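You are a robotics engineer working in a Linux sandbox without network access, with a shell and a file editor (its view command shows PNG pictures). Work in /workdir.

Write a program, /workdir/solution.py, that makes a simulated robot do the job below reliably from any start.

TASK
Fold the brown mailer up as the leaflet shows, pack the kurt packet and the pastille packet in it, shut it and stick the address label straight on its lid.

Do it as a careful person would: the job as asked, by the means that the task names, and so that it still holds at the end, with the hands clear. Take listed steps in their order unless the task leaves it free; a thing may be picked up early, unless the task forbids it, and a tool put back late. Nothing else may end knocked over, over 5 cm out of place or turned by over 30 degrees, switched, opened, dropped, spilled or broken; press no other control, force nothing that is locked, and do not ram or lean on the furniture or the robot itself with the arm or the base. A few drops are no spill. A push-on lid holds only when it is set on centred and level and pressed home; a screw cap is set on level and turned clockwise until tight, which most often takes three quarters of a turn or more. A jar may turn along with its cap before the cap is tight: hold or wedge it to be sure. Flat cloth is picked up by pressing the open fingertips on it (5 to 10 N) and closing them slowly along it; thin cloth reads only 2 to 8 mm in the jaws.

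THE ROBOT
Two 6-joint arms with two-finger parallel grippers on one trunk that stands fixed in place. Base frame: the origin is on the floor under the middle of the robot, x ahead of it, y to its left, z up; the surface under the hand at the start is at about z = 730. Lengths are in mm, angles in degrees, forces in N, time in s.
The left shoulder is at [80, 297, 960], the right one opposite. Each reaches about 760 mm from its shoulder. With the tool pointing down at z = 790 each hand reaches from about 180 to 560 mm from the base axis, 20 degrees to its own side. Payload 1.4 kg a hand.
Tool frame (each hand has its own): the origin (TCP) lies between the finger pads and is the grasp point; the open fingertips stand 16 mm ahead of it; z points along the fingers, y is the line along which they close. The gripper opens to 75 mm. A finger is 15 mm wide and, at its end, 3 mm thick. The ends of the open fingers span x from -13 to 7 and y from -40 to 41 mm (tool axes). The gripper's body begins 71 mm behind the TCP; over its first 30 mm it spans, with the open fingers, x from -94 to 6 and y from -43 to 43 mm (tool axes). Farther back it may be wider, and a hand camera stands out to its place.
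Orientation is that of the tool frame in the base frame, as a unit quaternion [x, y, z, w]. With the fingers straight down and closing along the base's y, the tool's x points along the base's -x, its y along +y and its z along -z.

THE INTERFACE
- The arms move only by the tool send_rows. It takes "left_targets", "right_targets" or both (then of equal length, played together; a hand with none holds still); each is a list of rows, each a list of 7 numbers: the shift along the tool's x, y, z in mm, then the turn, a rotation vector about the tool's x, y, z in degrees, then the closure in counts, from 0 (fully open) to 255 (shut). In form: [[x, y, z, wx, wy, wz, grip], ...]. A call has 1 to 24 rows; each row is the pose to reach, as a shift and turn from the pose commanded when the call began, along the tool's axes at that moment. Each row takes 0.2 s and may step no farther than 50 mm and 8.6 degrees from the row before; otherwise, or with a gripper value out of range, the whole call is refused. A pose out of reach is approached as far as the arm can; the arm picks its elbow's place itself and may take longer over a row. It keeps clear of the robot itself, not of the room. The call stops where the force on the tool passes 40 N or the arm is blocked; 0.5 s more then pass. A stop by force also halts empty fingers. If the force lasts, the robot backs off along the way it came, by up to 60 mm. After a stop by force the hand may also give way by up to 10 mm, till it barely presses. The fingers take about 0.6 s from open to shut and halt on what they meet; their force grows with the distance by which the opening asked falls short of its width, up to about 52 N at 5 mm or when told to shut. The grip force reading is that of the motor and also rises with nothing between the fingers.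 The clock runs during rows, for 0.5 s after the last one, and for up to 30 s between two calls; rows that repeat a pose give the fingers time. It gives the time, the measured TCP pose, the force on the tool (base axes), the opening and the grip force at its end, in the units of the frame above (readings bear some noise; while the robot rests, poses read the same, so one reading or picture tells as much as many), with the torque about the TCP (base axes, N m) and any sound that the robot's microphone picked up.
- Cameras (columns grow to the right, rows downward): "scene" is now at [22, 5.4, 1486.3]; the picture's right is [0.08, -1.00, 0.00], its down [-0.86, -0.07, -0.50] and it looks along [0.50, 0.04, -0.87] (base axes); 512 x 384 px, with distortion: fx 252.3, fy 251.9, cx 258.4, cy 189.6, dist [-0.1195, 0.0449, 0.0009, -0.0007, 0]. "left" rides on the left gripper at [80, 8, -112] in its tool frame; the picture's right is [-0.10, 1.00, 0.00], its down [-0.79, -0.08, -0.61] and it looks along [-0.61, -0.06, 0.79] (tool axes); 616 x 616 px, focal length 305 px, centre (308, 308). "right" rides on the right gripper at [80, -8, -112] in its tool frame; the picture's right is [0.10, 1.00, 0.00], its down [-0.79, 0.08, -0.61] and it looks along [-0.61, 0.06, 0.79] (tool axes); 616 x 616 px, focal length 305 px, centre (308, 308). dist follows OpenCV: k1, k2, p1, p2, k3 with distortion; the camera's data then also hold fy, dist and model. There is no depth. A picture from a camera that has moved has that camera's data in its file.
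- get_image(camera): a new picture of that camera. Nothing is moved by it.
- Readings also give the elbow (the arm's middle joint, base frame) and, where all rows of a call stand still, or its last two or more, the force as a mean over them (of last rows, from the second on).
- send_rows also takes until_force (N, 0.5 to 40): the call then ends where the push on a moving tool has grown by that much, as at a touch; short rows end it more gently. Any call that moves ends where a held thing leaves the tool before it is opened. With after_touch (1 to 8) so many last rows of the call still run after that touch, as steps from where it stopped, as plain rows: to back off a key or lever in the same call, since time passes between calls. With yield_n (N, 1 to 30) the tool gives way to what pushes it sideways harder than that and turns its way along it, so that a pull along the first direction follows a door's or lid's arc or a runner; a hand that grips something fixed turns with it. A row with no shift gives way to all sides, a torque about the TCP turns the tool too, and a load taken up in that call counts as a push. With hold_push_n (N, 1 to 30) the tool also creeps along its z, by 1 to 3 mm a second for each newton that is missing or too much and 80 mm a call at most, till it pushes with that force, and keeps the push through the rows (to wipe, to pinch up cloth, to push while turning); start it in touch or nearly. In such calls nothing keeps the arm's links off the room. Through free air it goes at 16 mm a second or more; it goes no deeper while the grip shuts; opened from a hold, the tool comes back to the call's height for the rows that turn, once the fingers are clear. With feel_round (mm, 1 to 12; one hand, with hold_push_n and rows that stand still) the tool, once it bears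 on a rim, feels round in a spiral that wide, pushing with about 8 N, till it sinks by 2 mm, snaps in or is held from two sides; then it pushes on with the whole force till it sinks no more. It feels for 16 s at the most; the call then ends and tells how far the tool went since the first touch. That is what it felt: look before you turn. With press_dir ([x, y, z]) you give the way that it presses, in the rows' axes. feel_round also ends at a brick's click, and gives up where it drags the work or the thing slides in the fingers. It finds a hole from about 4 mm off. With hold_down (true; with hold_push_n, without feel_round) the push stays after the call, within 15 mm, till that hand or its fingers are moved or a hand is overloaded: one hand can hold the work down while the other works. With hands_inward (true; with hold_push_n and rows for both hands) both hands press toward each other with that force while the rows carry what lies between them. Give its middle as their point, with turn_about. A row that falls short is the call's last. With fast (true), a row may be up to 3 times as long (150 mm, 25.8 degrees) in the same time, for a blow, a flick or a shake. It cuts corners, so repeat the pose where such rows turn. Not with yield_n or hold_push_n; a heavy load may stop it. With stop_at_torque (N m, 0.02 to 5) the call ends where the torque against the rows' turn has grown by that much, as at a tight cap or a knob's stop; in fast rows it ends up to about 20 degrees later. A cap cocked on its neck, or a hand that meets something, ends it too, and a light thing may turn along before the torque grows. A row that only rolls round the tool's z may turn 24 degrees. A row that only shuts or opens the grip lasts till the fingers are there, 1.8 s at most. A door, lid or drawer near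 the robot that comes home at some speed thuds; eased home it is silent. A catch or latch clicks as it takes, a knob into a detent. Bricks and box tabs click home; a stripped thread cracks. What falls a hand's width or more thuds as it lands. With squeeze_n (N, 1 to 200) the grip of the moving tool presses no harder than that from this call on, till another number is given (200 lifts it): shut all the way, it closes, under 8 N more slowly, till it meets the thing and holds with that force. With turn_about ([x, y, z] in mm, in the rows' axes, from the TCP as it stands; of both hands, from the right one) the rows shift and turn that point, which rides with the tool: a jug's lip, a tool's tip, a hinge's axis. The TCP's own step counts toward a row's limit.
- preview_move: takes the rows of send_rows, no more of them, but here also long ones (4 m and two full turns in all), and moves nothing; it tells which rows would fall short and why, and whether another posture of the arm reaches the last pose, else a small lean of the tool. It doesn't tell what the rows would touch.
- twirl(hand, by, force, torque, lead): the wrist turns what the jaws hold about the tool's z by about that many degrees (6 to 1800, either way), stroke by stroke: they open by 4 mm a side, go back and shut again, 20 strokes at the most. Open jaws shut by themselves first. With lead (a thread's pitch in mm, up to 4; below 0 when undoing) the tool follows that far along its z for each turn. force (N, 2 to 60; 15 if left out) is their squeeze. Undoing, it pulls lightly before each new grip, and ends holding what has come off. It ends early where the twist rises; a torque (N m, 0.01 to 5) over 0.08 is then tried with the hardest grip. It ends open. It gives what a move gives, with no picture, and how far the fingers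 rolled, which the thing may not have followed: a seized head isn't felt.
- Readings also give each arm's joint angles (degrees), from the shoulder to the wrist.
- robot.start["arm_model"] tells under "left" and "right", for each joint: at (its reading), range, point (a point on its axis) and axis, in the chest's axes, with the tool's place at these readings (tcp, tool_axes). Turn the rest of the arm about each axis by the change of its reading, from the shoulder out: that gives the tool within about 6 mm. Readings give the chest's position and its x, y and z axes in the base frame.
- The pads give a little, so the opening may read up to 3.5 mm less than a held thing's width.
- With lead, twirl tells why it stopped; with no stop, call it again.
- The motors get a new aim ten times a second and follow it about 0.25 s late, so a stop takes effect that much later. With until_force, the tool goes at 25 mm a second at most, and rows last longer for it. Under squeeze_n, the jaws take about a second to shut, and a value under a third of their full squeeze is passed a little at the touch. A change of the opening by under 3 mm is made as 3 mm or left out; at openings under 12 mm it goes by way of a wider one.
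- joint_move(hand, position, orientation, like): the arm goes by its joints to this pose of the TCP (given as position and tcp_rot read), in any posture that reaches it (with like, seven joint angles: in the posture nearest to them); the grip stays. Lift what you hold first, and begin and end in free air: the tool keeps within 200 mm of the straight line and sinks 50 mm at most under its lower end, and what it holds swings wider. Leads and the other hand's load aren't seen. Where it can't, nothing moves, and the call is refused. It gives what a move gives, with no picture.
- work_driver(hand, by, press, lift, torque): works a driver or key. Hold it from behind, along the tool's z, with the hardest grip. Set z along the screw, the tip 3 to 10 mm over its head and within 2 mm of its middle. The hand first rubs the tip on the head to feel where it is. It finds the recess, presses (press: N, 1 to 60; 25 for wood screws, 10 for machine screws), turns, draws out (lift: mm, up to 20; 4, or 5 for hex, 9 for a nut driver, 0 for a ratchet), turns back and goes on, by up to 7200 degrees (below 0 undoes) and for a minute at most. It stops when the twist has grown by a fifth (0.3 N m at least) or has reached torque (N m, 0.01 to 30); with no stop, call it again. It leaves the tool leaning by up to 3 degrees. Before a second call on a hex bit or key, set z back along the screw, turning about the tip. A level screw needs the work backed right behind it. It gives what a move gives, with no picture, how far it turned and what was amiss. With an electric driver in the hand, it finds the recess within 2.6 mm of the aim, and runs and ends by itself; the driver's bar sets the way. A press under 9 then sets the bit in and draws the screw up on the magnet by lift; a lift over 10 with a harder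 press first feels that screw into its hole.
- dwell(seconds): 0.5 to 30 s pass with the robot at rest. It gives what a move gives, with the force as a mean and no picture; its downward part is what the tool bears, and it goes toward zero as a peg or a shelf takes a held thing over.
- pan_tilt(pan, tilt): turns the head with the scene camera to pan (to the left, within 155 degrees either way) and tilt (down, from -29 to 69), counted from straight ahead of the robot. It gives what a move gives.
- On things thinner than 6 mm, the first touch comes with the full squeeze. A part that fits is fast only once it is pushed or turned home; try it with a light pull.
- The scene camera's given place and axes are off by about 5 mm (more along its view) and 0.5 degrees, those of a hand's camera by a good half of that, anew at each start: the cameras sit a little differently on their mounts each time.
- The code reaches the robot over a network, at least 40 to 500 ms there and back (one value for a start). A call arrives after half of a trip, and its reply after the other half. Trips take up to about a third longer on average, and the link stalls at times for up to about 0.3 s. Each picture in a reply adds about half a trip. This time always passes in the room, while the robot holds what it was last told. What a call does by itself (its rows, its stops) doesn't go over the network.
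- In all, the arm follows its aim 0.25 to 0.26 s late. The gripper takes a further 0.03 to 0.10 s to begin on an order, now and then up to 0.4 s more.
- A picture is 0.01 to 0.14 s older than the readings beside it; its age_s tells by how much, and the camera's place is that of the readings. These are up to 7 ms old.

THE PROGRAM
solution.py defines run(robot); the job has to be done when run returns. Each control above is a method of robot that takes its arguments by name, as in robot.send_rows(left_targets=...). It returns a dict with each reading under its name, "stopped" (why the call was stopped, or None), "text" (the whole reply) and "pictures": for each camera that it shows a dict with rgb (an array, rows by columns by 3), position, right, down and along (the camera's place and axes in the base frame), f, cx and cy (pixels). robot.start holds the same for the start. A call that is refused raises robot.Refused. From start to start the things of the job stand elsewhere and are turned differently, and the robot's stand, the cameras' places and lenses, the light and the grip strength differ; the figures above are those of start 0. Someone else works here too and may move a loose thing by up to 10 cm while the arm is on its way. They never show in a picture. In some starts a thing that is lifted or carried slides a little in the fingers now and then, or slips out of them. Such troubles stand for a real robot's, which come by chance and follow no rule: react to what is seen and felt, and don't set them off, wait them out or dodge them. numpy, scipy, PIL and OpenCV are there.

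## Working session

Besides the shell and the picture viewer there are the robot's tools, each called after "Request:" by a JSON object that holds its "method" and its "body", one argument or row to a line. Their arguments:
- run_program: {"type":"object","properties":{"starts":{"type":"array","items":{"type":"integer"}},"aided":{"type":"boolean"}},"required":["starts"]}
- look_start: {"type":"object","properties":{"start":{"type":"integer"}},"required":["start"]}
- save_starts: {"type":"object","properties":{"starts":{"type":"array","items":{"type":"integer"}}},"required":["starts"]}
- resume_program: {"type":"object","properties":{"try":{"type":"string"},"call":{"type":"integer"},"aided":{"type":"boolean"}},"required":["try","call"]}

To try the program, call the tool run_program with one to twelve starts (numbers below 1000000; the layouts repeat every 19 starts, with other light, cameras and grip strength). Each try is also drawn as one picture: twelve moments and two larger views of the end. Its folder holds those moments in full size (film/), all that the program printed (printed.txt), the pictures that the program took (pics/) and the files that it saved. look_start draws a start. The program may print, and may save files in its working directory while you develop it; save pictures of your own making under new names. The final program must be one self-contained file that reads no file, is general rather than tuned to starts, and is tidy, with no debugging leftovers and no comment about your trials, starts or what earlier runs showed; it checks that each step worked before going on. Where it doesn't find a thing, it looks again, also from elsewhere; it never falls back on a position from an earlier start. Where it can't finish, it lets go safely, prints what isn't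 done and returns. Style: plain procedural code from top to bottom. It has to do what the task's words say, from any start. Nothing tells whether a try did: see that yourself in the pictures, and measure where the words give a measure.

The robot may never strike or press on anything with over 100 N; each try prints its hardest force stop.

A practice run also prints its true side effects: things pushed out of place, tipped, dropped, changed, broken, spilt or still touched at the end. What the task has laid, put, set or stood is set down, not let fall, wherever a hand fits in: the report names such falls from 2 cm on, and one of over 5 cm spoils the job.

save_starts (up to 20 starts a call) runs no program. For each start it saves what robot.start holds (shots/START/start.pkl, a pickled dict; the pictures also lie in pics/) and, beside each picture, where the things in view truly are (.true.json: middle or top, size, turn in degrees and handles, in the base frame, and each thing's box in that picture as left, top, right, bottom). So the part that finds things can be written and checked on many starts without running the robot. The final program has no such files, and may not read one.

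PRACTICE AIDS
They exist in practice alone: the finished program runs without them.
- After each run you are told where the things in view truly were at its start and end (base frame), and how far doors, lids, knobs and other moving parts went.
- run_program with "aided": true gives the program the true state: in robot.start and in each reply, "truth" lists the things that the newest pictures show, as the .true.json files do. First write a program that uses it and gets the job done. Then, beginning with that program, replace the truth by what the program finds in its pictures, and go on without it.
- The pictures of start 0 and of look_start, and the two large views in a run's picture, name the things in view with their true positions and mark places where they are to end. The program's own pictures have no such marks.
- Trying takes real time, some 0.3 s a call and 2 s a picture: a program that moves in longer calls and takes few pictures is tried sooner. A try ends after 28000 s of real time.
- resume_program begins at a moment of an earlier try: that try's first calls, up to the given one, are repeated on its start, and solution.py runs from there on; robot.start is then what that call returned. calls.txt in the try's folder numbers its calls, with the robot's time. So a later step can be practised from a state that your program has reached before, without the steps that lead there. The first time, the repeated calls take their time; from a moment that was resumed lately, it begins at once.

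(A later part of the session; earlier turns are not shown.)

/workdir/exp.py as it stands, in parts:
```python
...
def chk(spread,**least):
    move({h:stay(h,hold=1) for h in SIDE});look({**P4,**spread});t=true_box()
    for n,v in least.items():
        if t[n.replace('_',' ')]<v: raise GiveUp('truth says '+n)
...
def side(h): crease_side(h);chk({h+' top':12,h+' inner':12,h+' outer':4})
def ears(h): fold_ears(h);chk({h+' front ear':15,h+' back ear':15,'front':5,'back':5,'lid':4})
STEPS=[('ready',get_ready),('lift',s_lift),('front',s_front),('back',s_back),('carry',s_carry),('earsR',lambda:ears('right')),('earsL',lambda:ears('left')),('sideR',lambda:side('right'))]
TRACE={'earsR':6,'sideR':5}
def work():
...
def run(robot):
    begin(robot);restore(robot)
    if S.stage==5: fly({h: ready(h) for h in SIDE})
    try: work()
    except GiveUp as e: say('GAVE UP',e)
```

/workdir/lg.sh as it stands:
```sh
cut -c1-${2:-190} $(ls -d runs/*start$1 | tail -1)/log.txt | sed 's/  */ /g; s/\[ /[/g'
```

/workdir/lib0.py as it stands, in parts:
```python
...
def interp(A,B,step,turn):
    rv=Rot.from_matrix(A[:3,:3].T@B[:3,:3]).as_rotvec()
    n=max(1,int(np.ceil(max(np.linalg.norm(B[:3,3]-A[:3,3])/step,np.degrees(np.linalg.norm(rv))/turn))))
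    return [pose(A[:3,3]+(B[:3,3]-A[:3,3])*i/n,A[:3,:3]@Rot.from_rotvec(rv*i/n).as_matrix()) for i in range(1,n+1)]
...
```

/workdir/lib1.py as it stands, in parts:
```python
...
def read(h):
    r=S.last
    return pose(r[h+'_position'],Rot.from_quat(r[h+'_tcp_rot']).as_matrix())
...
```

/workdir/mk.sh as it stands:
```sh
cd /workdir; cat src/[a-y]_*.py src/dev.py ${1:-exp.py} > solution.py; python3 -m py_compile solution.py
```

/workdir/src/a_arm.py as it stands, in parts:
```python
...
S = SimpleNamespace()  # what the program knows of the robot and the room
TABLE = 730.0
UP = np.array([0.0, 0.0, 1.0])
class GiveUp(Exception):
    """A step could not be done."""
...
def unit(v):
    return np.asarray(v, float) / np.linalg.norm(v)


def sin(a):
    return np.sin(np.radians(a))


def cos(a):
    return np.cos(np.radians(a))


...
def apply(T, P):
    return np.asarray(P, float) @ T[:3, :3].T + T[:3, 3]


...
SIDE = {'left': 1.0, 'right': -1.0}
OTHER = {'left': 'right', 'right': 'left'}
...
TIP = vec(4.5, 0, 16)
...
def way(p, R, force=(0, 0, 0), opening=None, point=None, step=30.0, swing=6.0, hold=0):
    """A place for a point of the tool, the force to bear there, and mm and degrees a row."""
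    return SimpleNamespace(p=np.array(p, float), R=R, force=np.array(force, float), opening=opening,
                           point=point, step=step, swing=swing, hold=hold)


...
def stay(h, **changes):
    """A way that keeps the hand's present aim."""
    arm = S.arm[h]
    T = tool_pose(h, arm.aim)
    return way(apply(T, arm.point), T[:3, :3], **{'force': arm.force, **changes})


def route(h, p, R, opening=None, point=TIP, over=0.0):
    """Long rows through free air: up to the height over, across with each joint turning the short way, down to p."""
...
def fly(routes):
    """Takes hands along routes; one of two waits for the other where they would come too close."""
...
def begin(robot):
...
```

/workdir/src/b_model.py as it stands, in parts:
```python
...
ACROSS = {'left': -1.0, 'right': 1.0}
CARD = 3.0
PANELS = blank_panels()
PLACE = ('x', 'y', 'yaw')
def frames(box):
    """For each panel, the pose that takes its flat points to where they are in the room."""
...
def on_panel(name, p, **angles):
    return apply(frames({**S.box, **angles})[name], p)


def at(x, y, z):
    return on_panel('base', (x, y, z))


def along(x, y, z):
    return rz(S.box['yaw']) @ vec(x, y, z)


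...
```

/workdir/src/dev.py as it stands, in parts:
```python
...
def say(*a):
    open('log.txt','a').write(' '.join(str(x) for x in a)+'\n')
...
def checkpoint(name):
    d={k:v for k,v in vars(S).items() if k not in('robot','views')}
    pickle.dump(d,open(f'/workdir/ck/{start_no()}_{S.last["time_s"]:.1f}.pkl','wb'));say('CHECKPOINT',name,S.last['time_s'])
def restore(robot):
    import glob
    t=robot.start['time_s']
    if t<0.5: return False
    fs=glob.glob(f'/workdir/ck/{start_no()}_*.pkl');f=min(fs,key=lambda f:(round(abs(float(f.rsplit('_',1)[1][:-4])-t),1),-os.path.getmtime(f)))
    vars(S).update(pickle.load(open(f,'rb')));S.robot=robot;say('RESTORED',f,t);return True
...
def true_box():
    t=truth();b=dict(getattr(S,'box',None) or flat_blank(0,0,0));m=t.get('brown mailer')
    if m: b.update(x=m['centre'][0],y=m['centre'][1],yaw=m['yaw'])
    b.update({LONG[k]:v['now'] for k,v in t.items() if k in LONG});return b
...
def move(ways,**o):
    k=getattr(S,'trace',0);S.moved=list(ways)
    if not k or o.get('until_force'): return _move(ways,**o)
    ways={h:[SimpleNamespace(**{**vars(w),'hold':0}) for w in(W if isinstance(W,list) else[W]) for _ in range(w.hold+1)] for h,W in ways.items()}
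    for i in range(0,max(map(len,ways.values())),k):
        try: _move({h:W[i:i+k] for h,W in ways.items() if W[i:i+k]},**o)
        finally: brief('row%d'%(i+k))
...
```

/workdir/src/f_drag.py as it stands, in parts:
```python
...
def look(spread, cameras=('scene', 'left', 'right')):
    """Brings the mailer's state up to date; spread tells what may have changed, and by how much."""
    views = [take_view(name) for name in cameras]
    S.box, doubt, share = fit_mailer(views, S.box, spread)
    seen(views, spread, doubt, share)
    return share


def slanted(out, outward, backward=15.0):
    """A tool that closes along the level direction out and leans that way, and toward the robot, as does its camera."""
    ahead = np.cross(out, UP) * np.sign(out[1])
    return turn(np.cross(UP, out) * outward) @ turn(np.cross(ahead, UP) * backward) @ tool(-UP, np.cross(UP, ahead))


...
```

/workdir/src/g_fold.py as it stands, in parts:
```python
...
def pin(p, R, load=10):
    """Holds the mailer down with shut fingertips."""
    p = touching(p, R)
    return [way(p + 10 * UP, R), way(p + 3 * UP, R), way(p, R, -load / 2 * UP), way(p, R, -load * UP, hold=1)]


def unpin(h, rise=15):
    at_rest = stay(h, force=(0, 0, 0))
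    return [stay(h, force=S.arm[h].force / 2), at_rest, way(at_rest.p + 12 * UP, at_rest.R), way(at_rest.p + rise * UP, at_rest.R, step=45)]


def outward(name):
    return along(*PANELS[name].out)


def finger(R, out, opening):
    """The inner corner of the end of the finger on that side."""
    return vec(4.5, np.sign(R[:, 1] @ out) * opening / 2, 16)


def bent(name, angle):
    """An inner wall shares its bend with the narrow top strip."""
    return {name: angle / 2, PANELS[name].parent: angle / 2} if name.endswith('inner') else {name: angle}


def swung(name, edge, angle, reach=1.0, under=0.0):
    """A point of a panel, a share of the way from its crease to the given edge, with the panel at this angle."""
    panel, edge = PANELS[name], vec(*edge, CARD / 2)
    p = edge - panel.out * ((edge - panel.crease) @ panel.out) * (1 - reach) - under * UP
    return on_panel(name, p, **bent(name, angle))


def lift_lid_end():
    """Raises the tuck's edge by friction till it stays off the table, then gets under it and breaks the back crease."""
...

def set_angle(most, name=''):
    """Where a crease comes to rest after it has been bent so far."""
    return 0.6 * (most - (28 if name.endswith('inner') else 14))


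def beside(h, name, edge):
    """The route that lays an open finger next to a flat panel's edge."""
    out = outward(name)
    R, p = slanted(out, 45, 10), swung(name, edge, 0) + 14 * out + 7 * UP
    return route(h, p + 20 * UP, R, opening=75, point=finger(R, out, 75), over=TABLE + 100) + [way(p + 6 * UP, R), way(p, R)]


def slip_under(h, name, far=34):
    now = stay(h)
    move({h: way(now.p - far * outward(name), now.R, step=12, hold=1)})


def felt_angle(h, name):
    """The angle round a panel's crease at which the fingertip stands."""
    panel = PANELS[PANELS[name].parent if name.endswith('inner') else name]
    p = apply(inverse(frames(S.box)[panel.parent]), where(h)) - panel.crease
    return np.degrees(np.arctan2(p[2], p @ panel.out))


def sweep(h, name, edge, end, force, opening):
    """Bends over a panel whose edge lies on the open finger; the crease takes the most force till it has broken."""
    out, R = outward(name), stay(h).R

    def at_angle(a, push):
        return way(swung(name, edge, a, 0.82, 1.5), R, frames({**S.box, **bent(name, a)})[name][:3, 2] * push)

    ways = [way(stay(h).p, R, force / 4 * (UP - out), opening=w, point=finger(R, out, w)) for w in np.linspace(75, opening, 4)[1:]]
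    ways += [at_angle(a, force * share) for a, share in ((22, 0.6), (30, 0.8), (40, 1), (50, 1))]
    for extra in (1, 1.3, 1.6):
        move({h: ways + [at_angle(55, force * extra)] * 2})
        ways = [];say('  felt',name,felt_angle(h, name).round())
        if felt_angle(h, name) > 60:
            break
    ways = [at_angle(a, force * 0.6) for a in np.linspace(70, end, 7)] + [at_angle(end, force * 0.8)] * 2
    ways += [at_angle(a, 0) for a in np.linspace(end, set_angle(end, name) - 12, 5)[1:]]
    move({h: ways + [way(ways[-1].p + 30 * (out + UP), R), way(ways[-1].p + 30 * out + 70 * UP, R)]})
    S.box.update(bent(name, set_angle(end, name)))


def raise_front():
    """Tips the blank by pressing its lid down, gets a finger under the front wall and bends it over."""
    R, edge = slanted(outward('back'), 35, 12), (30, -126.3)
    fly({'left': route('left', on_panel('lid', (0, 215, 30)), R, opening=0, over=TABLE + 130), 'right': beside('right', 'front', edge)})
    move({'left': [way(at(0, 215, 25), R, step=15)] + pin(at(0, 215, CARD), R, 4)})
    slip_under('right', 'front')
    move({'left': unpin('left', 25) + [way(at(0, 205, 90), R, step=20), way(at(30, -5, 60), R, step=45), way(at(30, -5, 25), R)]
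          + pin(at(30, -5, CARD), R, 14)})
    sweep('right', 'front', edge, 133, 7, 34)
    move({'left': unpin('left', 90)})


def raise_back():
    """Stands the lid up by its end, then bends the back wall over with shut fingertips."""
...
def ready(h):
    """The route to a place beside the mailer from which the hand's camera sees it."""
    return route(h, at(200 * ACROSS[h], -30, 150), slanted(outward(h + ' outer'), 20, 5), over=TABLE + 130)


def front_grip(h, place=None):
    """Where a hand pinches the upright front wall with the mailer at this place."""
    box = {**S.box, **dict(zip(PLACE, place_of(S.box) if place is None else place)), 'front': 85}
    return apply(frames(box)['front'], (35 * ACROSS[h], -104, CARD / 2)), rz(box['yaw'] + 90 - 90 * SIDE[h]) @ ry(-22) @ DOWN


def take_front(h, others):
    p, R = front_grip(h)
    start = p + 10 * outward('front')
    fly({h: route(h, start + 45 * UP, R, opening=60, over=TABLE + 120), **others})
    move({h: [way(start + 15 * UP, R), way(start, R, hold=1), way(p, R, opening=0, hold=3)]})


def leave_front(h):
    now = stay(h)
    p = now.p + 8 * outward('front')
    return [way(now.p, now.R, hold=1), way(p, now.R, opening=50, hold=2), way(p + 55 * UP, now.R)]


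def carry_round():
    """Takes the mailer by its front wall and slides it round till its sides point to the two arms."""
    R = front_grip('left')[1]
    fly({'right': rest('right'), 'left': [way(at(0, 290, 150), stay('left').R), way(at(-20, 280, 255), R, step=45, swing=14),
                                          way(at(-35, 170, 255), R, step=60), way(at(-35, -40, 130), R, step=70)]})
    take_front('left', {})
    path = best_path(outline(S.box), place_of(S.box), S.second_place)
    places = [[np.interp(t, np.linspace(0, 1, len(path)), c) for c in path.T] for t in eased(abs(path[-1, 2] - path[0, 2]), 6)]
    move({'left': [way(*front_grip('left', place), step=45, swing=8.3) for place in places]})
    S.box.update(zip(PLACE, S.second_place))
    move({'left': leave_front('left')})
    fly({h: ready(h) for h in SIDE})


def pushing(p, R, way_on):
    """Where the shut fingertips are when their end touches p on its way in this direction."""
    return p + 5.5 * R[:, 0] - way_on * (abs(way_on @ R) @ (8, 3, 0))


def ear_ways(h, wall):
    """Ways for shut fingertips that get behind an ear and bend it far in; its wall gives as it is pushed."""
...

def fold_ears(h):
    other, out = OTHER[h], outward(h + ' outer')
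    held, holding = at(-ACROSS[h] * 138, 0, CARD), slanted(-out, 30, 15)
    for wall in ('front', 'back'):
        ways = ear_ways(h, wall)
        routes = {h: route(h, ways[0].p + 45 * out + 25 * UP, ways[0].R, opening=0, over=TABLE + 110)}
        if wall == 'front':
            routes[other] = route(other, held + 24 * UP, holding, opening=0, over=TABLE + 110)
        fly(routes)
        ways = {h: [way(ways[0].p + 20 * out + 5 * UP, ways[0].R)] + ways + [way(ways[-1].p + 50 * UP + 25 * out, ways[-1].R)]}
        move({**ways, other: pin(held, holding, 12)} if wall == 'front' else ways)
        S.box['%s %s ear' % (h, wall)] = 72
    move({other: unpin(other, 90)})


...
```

```bash
cd /workdir; grep -a "F: " runs/020_start54/log.txt | tail -9 | sed 's/  */ /g; s/\[ /[/g' | cut -c1-200; ls runs/020_start54; sed -n 1,60p exp_sweep.py | tail -32
```

```text
RELEASED from 115 l t 122.1 at [-41.7 -102.6 32.9] dq [-0.4 0.1 0.1 -0.1 -0.2 -0. ] F [-2.1 1.3 4.1] w 0.0 [442.0, 25.0, 731.0] -106.0 0 {F: 62, iR: 17}
cmd 90 F 0.0 l t 125.1 at [-38.2 -72.5 48.1] dq [0.2 0.2 0.2 0.7 -0.8 -0.1] F [0. -8.6 1.4] w 0.0 [442.0, 25.0, 731.0] -106.0 0 {F: 85, iR: 17}
cmd 106 F 1.0 l t 126.5 at [-38. -58.5 47.3] dq [0.2 0.2 -0. 1.1 -0.8 0. ] F [0.3 -9.6 2.1] w 0.0 [442.0, 25.0, 731.0] -106.0 0 {F: 100, iR: 17}
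cmd 121 F 2.3 l t 127.9 at [-37.7 -45.3 43.3] dq [0.3 0.2 -0.1 1. -0.5 0. ] F [-1.4 -10.2 2.1] w 0.0 [442.0, 24.0, 731.0] -106.0 0 {F: 114, iR: 17}
cmd 136 F 3.5 l t 129.3 at [-38.2 -35.3 37. ] dq [0.2 -0.2 0.2 1. -0.5 -0.1] F [-2.6 -11.4 7.1] w 0.0 [442.0, 24.0, 731.0] -106.0 0 {F: 127, iR: 17}
cmd 148 F 5.1 l t 130.7 at [-38. -30. 34.8] dq [-0.3 -1.4 0.7 1.5 -1.9 -0.4] F [-4.4 -18.3 14.3] w 0.0 [443.0, 24.0, 731.0] -106.0 0 {F: 132, iR: 17}
cmd 150 F 8.0 l t 132.1 at [-37. -30.4 34. ] dq [-0.4 -1.4 0.7 1.7 -2.5 -0.7] F [-6.1 -20.8 16.7] w 0.0 [443.0, 24.0, 731.0] -106.0 0 {F: 133, iR: 17}
 pin r t 132.1 at [24.2 22. 8.7] dq [0.1 -1.2 1.3 -1.6 -1.4 0.9] F [-1.6 3. 17.3] w 0.0 [443.0, 24.0, 731.0] -106.0 0 {F: 133, iR: 17}
RELEASED from 133 l t 135.5 at [-40.8 -97.6 37.9] dq [-0.1 0.1 0.3 -0.6 -0. 0.1] F [-0.2 7.1 -3.9] w 0.0 [443.0, 24.0, 731.0] -106.0 0 {F: 75, iR: 17}
calls.txt
film
film.png
log.txt
pics
printed.txt
solution.py
def campic(h,tag):
    S.pics.append((tag,h,joints(h),give(h,S.arm[h]),S.last[h+'_ft_force'],S.last[h+'_ft_torque'],snap(h),truth()['brown mailer'] if 'brown mailer' in truth() else None));pickle.dump(S.pics,open('flex.pkl','wb'))
def work():
    h='left';out=Md(0,-1,0);R=turn(Md(-1,0,0)*-32)@lean(80,17);sg=np.sign(R[:,1]@out);pt=vec(4.5,sg*38.5,16);say('room',room(h,M(-40,-138,0),R,75,pt),R[:,2])
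    def at(a,r): return M(-40,-64-r*cos(a)-3*sin(a),1.5+r*sin(a)-3*cos(a))
    go({h:[way(M(-40,-137,60),R,opening=75,point=pt,step=40,swing=7),way(M(-40,-137,20),R,step=15,hold=2)]});rep(h,'above');go({h:[way(M(-40,-135,-1),R,step=5,hold=1),way(M(-40,-114,-1),R,step=5,hold=1)]});rep(h,'under')
    a=10;F=0
    for goal in(60,90,120,150):
        for k in range(6):
            now=truth()['front wall']['now']
            if now>goal-3: break
            if k: F=min(14,F+(a-now)*.17)
            a0=a;a=min(goal,now+22)
            go({h:[way(at(t,50),R,force=Md(0,sin(t),cos(t))*F,step=8,hold=int(t==a)) for t in np.linspace(a0,a,3)[1:]]});rep(h,'cmd %d F %.1f'%(a,F))
            if truth()['front wall']['now']<15: raise GiveUp('missed')
        rep('right','   pin');c=truth()['front wall']['now'];back=max(15,c*.5-15)
        go({h:[way(at(t,50),R,step=12) for t in np.linspace(c,back,5)]+[way(at(back,50),R,hold=2)]});rep(h,'RELEASED from %d'%c)
        a=truth()['front wall']['now'];F=0
        if goal==60:
            go({h:way(at(back,85),R)});R=lean(120,36,-15)
            go({h:[way(at(back,85),R,opening=0,point=TIP,hold=2),way(at(back,50),R,step=15)]})
        go({h:way(at(a,50),R,step=12)})
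    snap('scene');checkpoint('swept')
def run(robot):
    begin(robot);restore(robot)
    try: work()
    except GiveUp as e: say('GAVE UP',e)
```

```bash
cd /workdir; cat >> src/g_fold.py <<'E'


def across(h, x, z, y=-10):
    """A point so far out toward this hand's side, and so high."""
    return at(ACROSS[h] * x, y, z)


def raise_side(h):
    """Pulls a side flap off the table by its inner wall, then pushes the outer wall upright."""
    other, outer, inner, out = OTHER[h], h + ' outer', h + ' inner', outward(h + ' outer')
    bend = S.box[h + ' top'] + S.box[inner]

    def on_inner(a, x=200, **more):
        return way(on_panel(inner, (ACROSS[h] * x, -8, CARD / 2), **{outer: a}), slanted(out, 90 - bend - a, 15), **more)

    held, holding, start = across(h, 30, CARD), slanted(-out, 35, 12), on_inner(0, 250)
    fly({h: route(h, start.p, start.R, opening=50, over=TABLE + 110), other: route(other, held + 70 * UP, holding, opening=0, over=TABLE + 110)})
    move({h: [on_inner(0, 215), on_inner(0, hold=1), on_inner(0, opening=0, hold=3)],
          other: [way(held + 30 * UP, holding)] + pin(held, holding, 12)})
    lifts = [on_inner(a, force=min(3, a / 5) * (cos(a) * UP - sin(a) * out)) for a in (4, 10, 17, 24, 31, 38, 45, 45, 38, 30, 24)]
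    move({h: lifts[:-3] + [on_inner(32), on_inner(24), on_inner(24, opening=50, hold=2), on_inner(24, 250)]})
    S.box[outer] = 22
    R = slanted(out, 55, 12)
    fly({h: [way(across(h, 215, 105), stay(h).R, step=45), way(across(h, 215, 40), R, opening=0, swing=20)]})
    ways = [way(across(h, 190, 13), R), way(across(h, 160, 12), R)]
    for a in (22, 32, 44, 56, 68, 80, 92, 102, 102, 85, 65, 45):
        T = frames({**S.box, outer: a})[outer]
        push = min(3.5, (a - 12) / 8) * (len(ways) < 11)
        ways.append(way(pushing(apply(T, (ACROSS[h] * 146, -8, 0)), R, T[:3, 2]), R, push * T[:3, 2]))
    move({h: ways + [way(across(h, 190, 40), R)]})
    S.box[outer] = 58
    move({other: unpin(other, 100)})


def hold_back(h):
    """Pinches a back ear and bears down on it so that the back wall stands upright."""
    name, start = h + ' back ear', S.box['back']

    def on_ear(back, press=0.0, above=0.0, **more):
        R = slanted(outward(h + ' outer'), 0, np.interp(back, (start, 90), (6, 30)))
        p = on_panel(name, (ACROSS[h] * 146, 92, CARD / 2), **{'back': back, name: np.interp(back, (start, 90), (80, 88))})
        radial = unit((p - at(0, 64, 0)) * 1 - outward(h + ' outer') * ((p - at(0, 64, 0)) @ outward(h + ' outer')))
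        share = np.interp(back, (start, 90), (0.8, 0))
        return way(p + above * UP, R, -press * (share * radial + (1 - share) * UP), **more)

    first = on_ear(start, above=50)
    fly({h: route(h, first.p, first.R, opening=45, over=TABLE + 120)})
    move({h: [on_ear(start, above=15), on_ear(start, hold=1), on_ear(start, opening=0, hold=3), on_ear(start, 4)]
          + [on_ear(a, 9) for a in np.linspace(start, 91, 8)] + [on_ear(91, 10, hold=1)]})
    S.box.update({'back': 90, name: 88})


def straddle(h, outer, inner, push=0.0, **more):
    """A way that puts the outer and the inner fingertip at these places (how far out, how high)."""
    (dx, dz), middle = np.subtract(outer, inner), np.add(outer, inner) / 2
    R = slanted(outward(h + ' outer'), np.degrees(np.arctan2(-dz, dx)) if dz < 0 else 0, 22)
    return way(across(h, *middle), R, push * unit(R[:, 2] - along(0, 1, 0) * (R[:, 2] @ along(0, 1, 0))), opening=min(75, np.hypot(dx, dz)), point=TIP, **more)


def roll_over(h):
    """Takes a side flap between the open fingers and closes it round the ears till its tabs lock."""
    ways = [straddle(h, *k) for k in (((195, 40), (140, 90)), ((175, 39), (121, 89)), ((155, 39), (103, 89)), ((135, 40), (85, 88), 1),
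                                      ((118, 42), (72, 82), 2), ((107, 42), (58, 68), 3), ((103, 40), (56, 52), 4), ((102, 35), (61, 38), 4),
                                      ((101, 29), (69, 29), 4), ((101, 24), (77, 24), 4), ((100, 21), (84, 21), 3), ((100, 20), (90, 20), 2))]
    fly({h: route(h, ways[0].p, ways[0].R, opening=75)})
    move({h: ways + [way(ways[-1].p, ways[-1].R, -2 * UP, opening=0, hold=2)]})
E
python3 - <<'E'
e=open('/workdir/exp.py').read()
e=e.replace("('sideR',lambda:side('right'))]","('sideR',lambda:side('right')),('upR',s_up),('hold',s_hold),('rollR',s_roll)]").replace("TRACE={'earsR':6,'sideR':5}","TRACE={'upR':5,'hold':5,'rollR':2}")
e=e.replace("STEPS=","""def truly(): S.box.update({k:v for k,v in true_box().items() if k not in PLACE})
def s_up(): truly();raise_side('right');chk({'right outer':10,'right top':10});truly()
def s_hold(): hold_back('left')
def s_roll(): roll_over('right');chk({'right outer':10,'right top':10})
STEPS=""",1).replace("\n    if S.stage==5: fly({h: ready(h) for h in SIDE})","")
open('/workdir/exp.py','w').write(e)
E
sh mk.sh; N=30 python3 v/mock.py 41 229.2
```

```text
  GRAZE move t244 right -9 row 4 ball 7 right inner
  GRAZE move t246 right -9 row 0 ball 7 right inner
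  GRAZE move t265 right -6 row 4 ball 7 right inner
  GRAZE move t267 right -16 row 1 ball 7 right inner
  GRAZE move t268 right -15 row 0 ball 7 right inner
  GRAZE move t269 right -12 row 0 ball 7 right inner
  GRAZE move t270 right -12 row 0 ball 7 right inner
  GRAZE move t271 right -12 row 0 ball 7 right inner
mock ok: 43 s, 27 calls, 6 pictures
```

Request:
{"method": "resume_program", "body": {
  "try": "runs/038_start41",
  "call": 142,
  "aided": true
}}

```text
start 41: the program ran to its end; ended at 274 s after 33 calls; force stops 0; side effects: kp box left back ear is still touched; kp box right inner is still touched; picture: runs/039_start41/film.png
truly, at the start (base frame, mm): brown mailer middle [503.0, -78.0, 731.0], turned 48.0 degrees; kurt packet middle [394.0, 370.0, 740.0], turned 1.0 degrees; brown mailer inside top [500.0, -76.0, 733.0], turned 48.0 degrees; pastille packet middle [515.0, 479.0, 739.0], turned -69.0 degrees; address label middle [405.0, -359.0, 805.0], turned -104.0 degrees; brown mailer tuck flap middle [297.0, 110.0, 731.0], turned to -0.0 degrees (shut 90.0, open 0.0); label feeder middle [437.0, -367.0, 767.0], turned -104.0 degrees; brown mailer lid middle [364.0, 50.0, 731.0], turned to -0.0 degrees (shut 90.0, open 0.0); brown mailer right lid wing middle [437.0, 132.0, 731.0], turned to 0.0 degrees (shut 90.0, open 0.0); brown mailer left lid wing middle [288.0, -31.0, 731.0], turned to 0.0 degrees (shut 90.0, open 0.0); brown mailer back wall middle [433.0, -14.0, 731.0], turned to -0.0 degrees (shut 90.0, open 0.0); brown mailer left inner wall middle [369.0, -225.0, 731.0], turned to 0.0 degrees (shut 90.0, open 0.0); brown mailer right back ear middle [517.0, 76.0, 731.0], turned to 0.0 degrees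 (shut 90.0, open 0.0); brown mailer left wall top middle [392.0, -200.0, 731.0], turned to 0.0 degrees (shut 90.0, open 0.0); brown mailer left back ear middle [350.0, -106.0, 731.0], turned to 0.0 degrees (shut 90.0, open 0.0); brown mailer left front ear middle [489.0, -233.0, 731.0], turned to -0.0 degrees (shut 90.0, open 0.0)
truly, at the end (base frame, mm): brown mailer middle [437.0, 44.0, 731.0], turned -89.0 degrees; kurt packet middle [379.0, 408.0, 740.0], turned 1.0 degrees; brown mailer inside top [441.0, 44.0, 733.0], turned -89.0 degrees; brown mailer right wall top middle [439.0, -39.0, 794.0], turned to 75.2 degrees (shut 90.0, open 0.0); brown mailer right inner wall middle [438.0, -5.0, 795.0], turned to 1.7 degrees (shut 90.0, open 0.0); brown mailer left back ear middle [479.0, 140.0, 768.0], turned to 89.3 degrees (shut 90.0, open 0.0); brown mailer right outer wall middle [439.0, -49.0, 763.0], turned to 100.3 degrees (shut 90.0, open 0.0); brown mailer left front ear middle [390.0, 146.0, 768.0], turned to 73.2 degrees (shut 90.0, open 0.0); brown mailer left outer wall middle [435.0, 174.0, 732.0], turned to 0.2 degrees (shut 90.0, open 0.0); brown mailer right front ear middle [382.0, -28.0, 765.0], turned to 147.3 degrees (shut 90.0, open 0.0); brown mailer right back ear middle [495.0, -26.0, 765.0], turned to 147.2 degrees (shut 90.0, open 0.0); brown mailer left wall top middle [434.0, 209.0, 732.0], turned to 0.4 degrees (shut 90.0, open 0.0); brown mailer left lid wing middle [532.0, 156.0, 854.0], turned to 0.2 degrees (shut 90.0, open 0.0); brown mailer front wall middle [365.0, 43.0, 762.0], turned to 75.2 degrees (shut 90.0, open 0.0); brown mailer back wall middle [509.0, 45.0, 762.0], turned to 75.5 degrees (shut 90.0, open 0.0);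 brown mailer left inner wall middle [434.0, 243.0, 732.0], turned to 0.1 degrees (shut 90.0, open 0.0)
truly, parts that move: brown mailer tuck flap turns from 90 (shut) to 0 (open) degrees: -0 at the start, -0 to -0 on the way, -0 at the end; brown mailer lid turns from 90 (shut) to 0 (open) degrees: -0 at the start, -0.8 to -0 on the way, -0.8 at the end; brown mailer right lid wing turns from 90 (shut) to 0 (open) degrees: 0 at the start, 0 to 0.2 on the way, 0.2 at the end; brown mailer left lid wing turns from 90 (shut) to 0 (open) degrees: 0 at the start, 0 to 0.2 on the way, 0.2 at the end; brown mailer back wall turns from 90 (shut) to 0 (open) degrees: -0 at the start, -0 to 75.5 on the way, 75.5 at the end; brown mailer left inner wall turns from 90 (shut) to 0 (open) degrees: 0 at the start, 0 to 0.1 on the way, 0.1 at the end; brown mailer right back ear turns from 90 (shut) to 0 (open) degrees: 0 at the start, 0 to 151.1 on the way, 147.2 at the end; brown mailer left wall top turns from 90 (shut) to 0 (open) degrees: 0 at the start, 0 to 0.4 on the way, 0.4 at the end
```

```bash
cd /workdir; sh lg.sh 41 230 | sed 's/feL7[0-9], //; s/beL69, //' | head -70
```

```text
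RESTORED /workdir/ck/41_229.2.pkl 229.7
 row5 t233.5 r aim[181 -8 35] off[-1 -4 0] w2 l aim[30 -10 6] off[-4 -2 0] w0 box [430, 41, 731] -91.0 {iR3, tR56, F67, B44, feR69, beR70, beL69}
 row10 t234.5 r aim[181 -8 35] off[-1 -4 0] w2 l aim[30 -10 6] off[-4 -2 -1] w0 box [430, 41, 731] -91.0 {iR3, tR56, F67, B44, feR69, beR70, beL69}
 row5 t236.7 r aim[152 -8 73] off[-2 -1 4] w2 box [430, 41, 731] -91.0 {tR54, F67, oR37, feR69, beR70, B44, beL69}
 row10 t239.4 r aim[161 -8 66] off[3 0 -3] w2 box [430, 41, 731] -91.0 {iR1, tR62, F66, oR22, feR70, beR70, B44, beL69}
 row15 t241.4 r aim[166 -8 115] off[-5 8 5] w50 box [430, 41, 731] -91.0 {F66, iR1, B44, feR70, tR58, oR21, beR70, beL69}
 row5 t245.1 r aim[135 -13 31] off[-6 -9 3] w0 box [430, 41, 731] -91.0 {tR57, oR45, iR1, feR70, F66, beR70, B44, beL69}
 row10 t246.7 r aim[91 -13 48] off[2 0 -2] w0 box [430, 41, 731] -91.0 {oR100, tR41, feR117, F63, beR112, B45, beL69}
 row15 t248.5 r aim[190 -10 40] off[4 13 3] w0 box [430, 41, 731] -91.0 {tR45, F63, oR48, B45, feR73, beR71, beL69}
 row5 t250.3 l aim[30 -10 106] off[3 14 10] w0 box [430, 41, 731] -91.0 {tR45, oR48, beR71, feR73, F63, B45, beL69}
 row5 t251.4 l aim[30 -10 106] off[0 7 8] w0 r aim[190 -10 40] off[5 6 2] w0 box [430, 41, 731] -91.0 {tR45, oR48, beR71, feR73, F63, B45, beL69}
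 LOOK 11 t251 share 0.75 x 425±0.2(430) y 43±0.3(41) yaw -91±0.1(-91) right outer 53±0.3(48) right top 38±0.5(45)
CHECKPOINT upR 251.4
 row5 t256.7 l aim[-104 48 57] off[2 2 2] w2 box [434, 42, 732] -90.0 {beL88, tR45, oR47, B45, feR73, beR71}
 row10 t258.3 l aim[-103 42 55] off[3 4 4] w2 box [434, 41, 732] -90.0 {beL87, tR45, oR47, B49, feR73, beR71}
 row15 t259.9 l aim[-98 16 34] off[0 10 14] w2 box [435, 41, 732] -90.0 {beL88, tR45, oR47, B68, feR73, beR71}
 row20 t261.1 l aim[-97 13 29] off[0 9 17] w2 box [435, 41, 732] -90.0 {beL89, tR45, oR46, B72, beR71, feR73}
CHECKPOINT hold 261.1
 row2 t263.7 r aim[148 -10 64] off[0 -1 -1] w75 box [435, 41, 732] -90.0 {tR66, beL89, iR1, oR54, feR73, beR75, B72}
 row4 t265.2 r aim[110 -10 64] off[-2 -1 1] w69 box [435, 41, 732] -90.0 {tR69, beL89, iR2, oR76, feR86, beR85, B72}
 row6 t266.7 r aim[83 -10 55] off[-6 3 8] w55 box [435, 41, 731] -90.0 {tR63, iR11, beL89, oR97, feR128, beR121, F68}
 row8 t268.3 r aim[82 -10 36] off[-13 5 31] w41 box [435, 43, 731] -90.0 {tR61, iR15, beL89, oR102, feR141, beR151, F72}
 row10 t269.3 r aim[89 -10 24] off[-17 13 43] w24 box [437, 44, 731] -89.0 {tR64, iR12, beL89, oR102, feR143, beR151, F73}
 row12 t270.3 r aim[95 -10 20] off[-23 15 47] w10 box [437, 44, 731] -89.0 {tR73, iR2, beL89, oR101, feR146, beR149, F75}
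 row14 t271.6 r aim[95 -10 20] off[-23 16 47] w0 box [437, 44, 731] -89.0 {tR75, iR2, beL89, oR100, feR147, beR147, F75}
 row16 t272.4 r aim[95 -10 20] off[-22 16 47] w0 box [437, 44, 731] -89.0 {tR75, iR2, beL89, oR100, feR147, beR147, F75}
 row2 t273.4 l aim[-97 13 29] off[-2 8 14] w2 r aim[95 -10 20] off[-23 16 47] w0 box [437, 44, 731] -89.0 {tR75, iR2, beL89, oR100, feR147, beR147, F75}
 LOOK 12 t273 share 0.60 x 437±0.2(437) y 47±0.3(44) yaw -88±0.1(-89) right outer 82±0.9(100) right top 45±20.0(75)
CHECKPOINT rollR 273.4
```

View /workdir/runs/039_start41/look12.jpg

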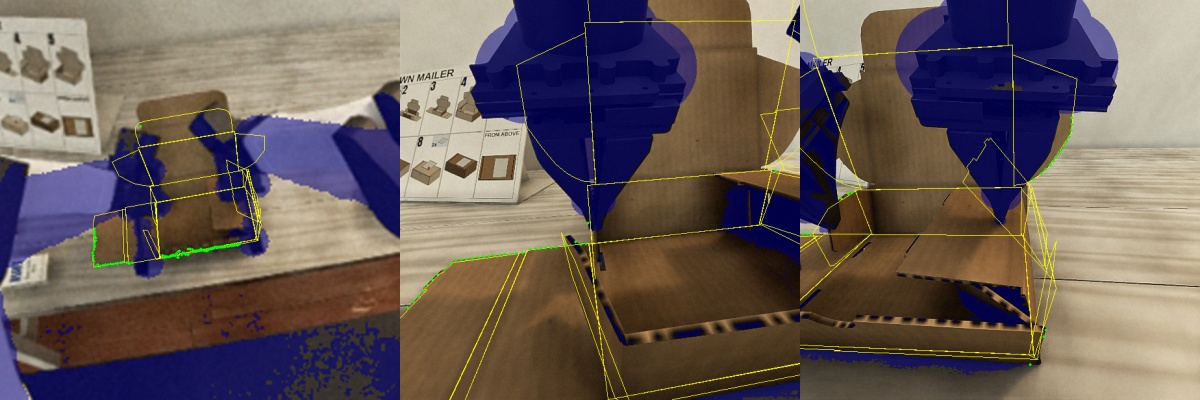

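```bash
cd /workdir; python3 - <<'E'
s=open('src/g_fold.py').read()
def cut(s,a,b): return s[:s.index(a)]+s[s.index(b):]
s=cut(s,'def bent(','def swung(')
s=s.replace("**bent(name, angle))","**{name: angle})").replace("frames({**S.box, **bent(name, a)})","frames({**S.box, name: a})")
s=s.replace("""def set_angle(most, name=''):""","def set_angle(most):").replace("return 0.6 * (most - (28 if name.endswith('inner') else 14))","return 0.6 * min(most, 133) - 4")
s=s.replace("set_angle(end, name) - 12","set_angle(end) - 14").replace("S.box.update(bent(name, set_angle(end, name)))","S.box[name] = set_angle(end)")
s=s.replace("panel = PANELS[PANELS[name].parent if name.endswith('inner') else name]","panel = PANELS[name]")
s=s.replace("for w in np.linspace(75, opening, 4)[1:]]","for w in np.linspace(S.arm[h].opening, opening, 4)[1:]]")
s=s.replace("for a in np.linspace(70, end, 7)]","for a in np.linspace(70, end, int(end / 12) - 4)]")
s=s.replace("""way(at(30, -5, 60), R, step=45), way(at(30, -5, 25), R)]
          + pin(at(30, -5, CARD), R, 14)})
    sweep('right', 'front', edge, 133, 7, 34)""","""way(at(30, 8, 60), R, step=45), way(at(30, 8, 25), R)]
          + pin(at(30, 8, CARD), R, 14)})
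    sweep('right', 'front', edge, 146, 7, 26)""")
s=s.replace("def beside(h, name, edge):","def beside(h, name, edge, opening=75):").replace("R, opening=75, point=finger(R, out, 75), over=TABLE + 100) + [way(p + 6","R, opening=opening, point=finger(R, out, opening), over=TABLE + 100) + [way(p + 6")
s=s[:s.index('def fold_ears(h):')]+'''def across(h, x, z, y=-10):
    """A point so far out toward this hand's side, and so high."""
    return at(ACROSS[h] * x, y, z)


def crease_side(h):
    """Lifts the mailer to get a finger under a side flap, then bends the inner wall up against a fingertip set on its crease."""
    other, name, edge = OTHER[h], h + ' inner', (ACROSS[h] * 229.3, -10)
    take_front(other, {h: beside(h, name, edge, 36)})
    p, R = front_grip(other)
    move({other: way(p + 42 * UP + 8 * outward('back'), R, step=15)})
    slip_under(h, name, 30)
    move({other: [way(p + 10 * UP, R, step=15)] + leave_front(other, p + 10 * UP)})
    held, holding = across(h, 172, CARD), slanted(-outward(name), 50, 10)
    fly({other: route(other, held + 60 * UP - 25 * outward(name), holding, opening=0, over=TABLE + 110)})
    move({other: [way(held + 25 * UP, holding)] + pin(held, holding, 12)})
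    sweep(h, name, edge, 92, 4.5, 18)
    move({other: unpin(other, 100)})


def fold_ears(h):
    """Bends in the two ears of a side while the other hand holds the base down; that hand stays there."""
    other, out = OTHER[h], outward(h + ' outer')
    held, holding = across(h, 15, CARD), slanted(-out, 25, 12)
    for wall in ('front', 'back'):
        ways = ear_ways(h, wall)
        routes = {h: route(h, ways[0].p + 45 * out + 25 * UP, ways[0].R, opening=0, over=TABLE + 120)}
        if wall == 'front':
            routes[other] = route(other, held + 24 * UP, holding, opening=0, over=TABLE + 120)
        fly(routes)
        ways = {h: [way(ways[0].p + 20 * out + 5 * UP, ways[0].R)] + ways + [way(ways[-1].p + 60 * UP + 15 * out, ways[-1].R)]}
        move({**ways, other: pin(held, holding, 14)} if wall == 'front' else ways)
        S.box['%s %s ear' % (h, wall)] = 70


def raise_side(h):
    """Pulls a side flap off the table by its inner wall, then pushes the outer wall nearly upright."""
    outer, inner, out = h + ' outer', h + ' inner', outward(h + ' outer')
    bend = S.box[h + ' top'] + S.box[inner]

    def on_inner(a, x=202, **more):
        return way(on_panel(inner, (ACROSS[h] * x, -8, CARD / 2), **{outer: a}), slanted(out, 90 - bend - a, 15), **more)

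    start = on_inner(0, 250)
    fly({h: route(h, start.p, start.R, opening=50, over=TABLE + 120)})
    ways = [on_inner(0, 218), on_inner(0, hold=1), on_inner(0, opening=0, hold=3)]
    ways += [on_inner(a, force=min(3, a / 5) * (cos(a) * UP - sin(a) * out)) for a in (4, 10, 17, 24, 31, 38, 45, 45)]
    move({h: ways + [on_inner(32), on_inner(24), on_inner(24, opening=50, hold=2), on_inner(24, 255)]})
    S.box[outer] = 22
    R = slanted(out, 55, 12)
    fly({h: [way(across(h, 225, 110), stay(h).R, step=45), way(across(h, 225, 40), R, opening=0, swing=20)]})
    ways = [way(across(h, 190, 13), R), way(across(h, 160, 12), R)]
    for a, push in ((22, 1), (32, 2.5), (44, 3.2), (56, 3.2), (68, 3), (78, 3), (78, 3), (62, 0), (40, 0)):
        T = frames({**S.box, outer: a})[outer]
        ways.append(way(pushing(apply(T, (ACROSS[h] * 146, -8, 0)), R, T[:3, 2]), R, push * T[:3, 2]))
    move({h: ways + [way(across(h, 200, 35), R), way(across(h, 210, 120), R, step=45)]})
    S.box[outer] = 42


def nudge_front(h):
    """Pushes the front wall upright, after which it springs back less far."""
    R, inward = slanted(outward(h + ' outer'), 10, 15), outward('back')
    start = across(h, 55, 50, -115)
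    fly({h: route(h, start, R, opening=0, over=TABLE + 130)})
    move({h: [way(across(h, 55, 50, -80), R, 1.5 * inward, step=15, hold=1), way(start + 15 * UP, R), way(start + 85 * UP, R, step=45)]})
    S.box['front'] = 75


def hold_back(h):
    """Pinches a back ear lightly and bears down on it so that the back wall stands upright."""
    name, start, out = h + ' back ear', S.box['back'], outward(h + ' outer')

    def on_ear(back, press=0.0, above=0.0, **more):
        share = np.interp(back, (start, 90), (0, 1))
        p = on_panel(name, (ACROSS[h] * 146, 96, CARD / 2), **{'back': back, name: 80 + 8 * share})
        to_crease = unit(np.cross(out, np.cross(at(0, 64, 0) - p, out)))
        return way(p + above * UP, slanted(out, 0, 2 + 30 * share), press * (0.8 * (1 - share) * (to_crease + UP) - UP), **more)

    first = on_ear(start, above=50)
    fly({h: route(h, first.p, first.R, opening=36, over=TABLE + 130)})
    move({h: [on_ear(start, above=15), on_ear(start, hold=1), on_ear(start, opening=0, hold=4)]}, squeeze_n=10)
    move({h: [on_ear(start, 4)] + [on_ear(a, 8) for a in np.linspace(start, 92, 8)] + [on_ear(92, 9, hold=1)]})
    S.box.update({'back': 90, name: 88})


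def roll_over(h):
    """Takes a side flap between the open fingers and closes it round the ears till its tabs lock."""
    outer, inner, out = h + ' outer', h + ' inner', outward(h + ' outer')

    def straddle(wall, bend, push, clear):
        T = frames({**S.box, outer: wall, h + ' top': max(0, bend - 125), inner: min(bend, 125)})
        R = slanted(out, np.interp(bend, (60, 110, 160), (40, 25, 0)), 22)
        p = apply(T[inner], (ACROSS[h] * 214, -10, 0))
        closing, square = R[:, 1] * np.sign(R[:, 1] @ out), -T[outer][:3, 2]
        opening = np.clip((clear + (apply(T[outer], (ACROSS[h] * 140, 0, 0)) - p) @ square) / max(0.3, closing @ square), 0, 75)
        support = max(0, 3 - push * (1 + 1.5 * cos(bend))) * (clear <= 0)
        return way(p + closing * opening / 2, R, push * T[inner][:3, 2] - support * square, opening=opening, point=TIP)

    wall, bend = S.box[outer], S.box[inner] + S.box[h + ' top']
    ways = [straddle(*k) for k in ((wall - 6, bend - 12, 0, 75), (wall, bend, 0, 75), (54, bend + 8, 0.8, 60), (65, bend + 16, 1.4, 40), (73, bend + 26, 2, 25),
                                   (77, 88, 2.6, 12), (79, 100, 3, 4), (80, 112, 3, 0), (82, 124, 3.2, 0), (84, 136, 4, 0), (86, 148, 4.5, 0),
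                                   (88, 162, 4.5, 0), (90, 176, 4, 0))]
    fly({h: route(h, ways[0].p, ways[0].R, opening=75, over=TABLE + 150)})
    move({h: ways + [way(ways[-1].p, ways[-1].R, -2 * UP, opening=0, hold=2)]})
'''
s=s.replace("""def leave_front(h):
    now = stay(h)
    p = now.p + 8 * outward('front')
    return [way(now.p, now.R, hold=1), way(p, now.R, opening=50, hold=2), way(p + 55 * UP, now.R)]""","""def leave_front(h, p):
    R, aside = front_grip(h)[1], p + 6 * outward('front')
    return [way(p, R), way(aside, R, opening=50, hold=2), way(aside + 55 * UP, R)]""")
s=s.replace("move({'left': leave_front('left')})","move({'left': leave_front('left', front_grip('left')[0])})")
open('src/g_fold.py','w').write(s)
E
cat > exp.py <<'E'
P4={'x':4,'y':4,'yaw':2}
def chk(spread,**least):
    move({h:stay(h,hold=1) for h in SIDE});look({**P4,**spread});t=true_box()
    for n,v in least.items():
        if t[n.replace('_',' ')]<v: raise GiveUp('truth says '+n)
def s_lift(): lift_lid_end();chk({'back':10,'lid':6,'tuck':4},back=7)
def s_back(): raise_back();chk({'back':12,'lid':4,'tuck':2},back=40)
def s_front(): raise_front();chk({'front':12,'back':4,'lid':4},front=50)
def s_carry(): carry_round();chk({'x':12,'y':12,'yaw':6,'front':6,'back':6,'lid':2})
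def side(h): crease_side(h);chk({'x':8,'y':8,h+' inner':12,'back':4},**{h+'_inner':25})
def ears(h):
    fold_ears(h);raise_side(h)
    if h=='right': nudge_front(h)
    move({OTHER[h]:unpin(OTHER[h],110)});chk({h+' front ear':8,h+' back ear':8,'front':5,'back':5,h+' outer':8,h+' inner':8})
def s_roll(): roll_over('right');chk({'right outer':10,'right top':10})
STEPS=[('ready',get_ready),('lift',s_lift),('front',s_front),('back',s_back),('carry',s_carry),('sideR',lambda:side('right')),('sideL',lambda:side('left')),
 ('earsL',lambda:ears('left')),('earsR',lambda:ears('right')),('hold',lambda:hold_back('left')),('rollR',s_roll)]
TRACE={'hold':6,'rollR':3}
def work():
    for k,(name,f) in enumerate(STEPS):
        if k<getattr(S,'stage',0): continue
        S.trace=TRACE.get(name,99 if k else 0)
        f();S.stage=k+1;checkpoint(name)
def run(robot):
    begin(robot);restore(robot)
    try: work()
    except GiveUp as e: say('GAVE UP',e)
E
sh mk.sh; for s in "41 90.9" "56 74.9" "24 82.8"; do N=30 python3 v/mock.py $s; done
```

```text
  GRAZE move t94 left -19 row 4 ball 6 tuck
  GRAZE move t98 left -18 row 2 ball 6 tuck
  GRAZE move t116 left 0 row 26 ball 6 lid
  GRAZE move t136 left -23 row 12 ball 14 left wing
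  GRAZE move t290 right 3 row 2 ball 7 right inner
mock ok: 205 s, 83 calls, 24 pictures
  GRAZE move t97 left -19 row 6 ball 6 tuck
  GRAZE move t101 left -19 row 0 ball 6 tuck
  GRAZE move t140 left -23 row 13 ball 14 left wing
  GRAZE move t293 right 3 row 2 ball 7 right inner
mock ok: 224 s, 90 calls, 27 pictures
  GRAZE move t105 left -19 row 6 ball 6 tuck
  GRAZE move t109 left -19 row 0 ball 6 tuck
  GRAZE move t148 left -19 row 11 ball 14 left wing
  GRAZE fly t279 right 2 row 8 stand
  GRAZE move t282 right 2 row 5 stand
  GRAZE move t301 right 3 row 2 ball 7 right inner
mock ok: 225 s, 90 calls, 27 pictures
```

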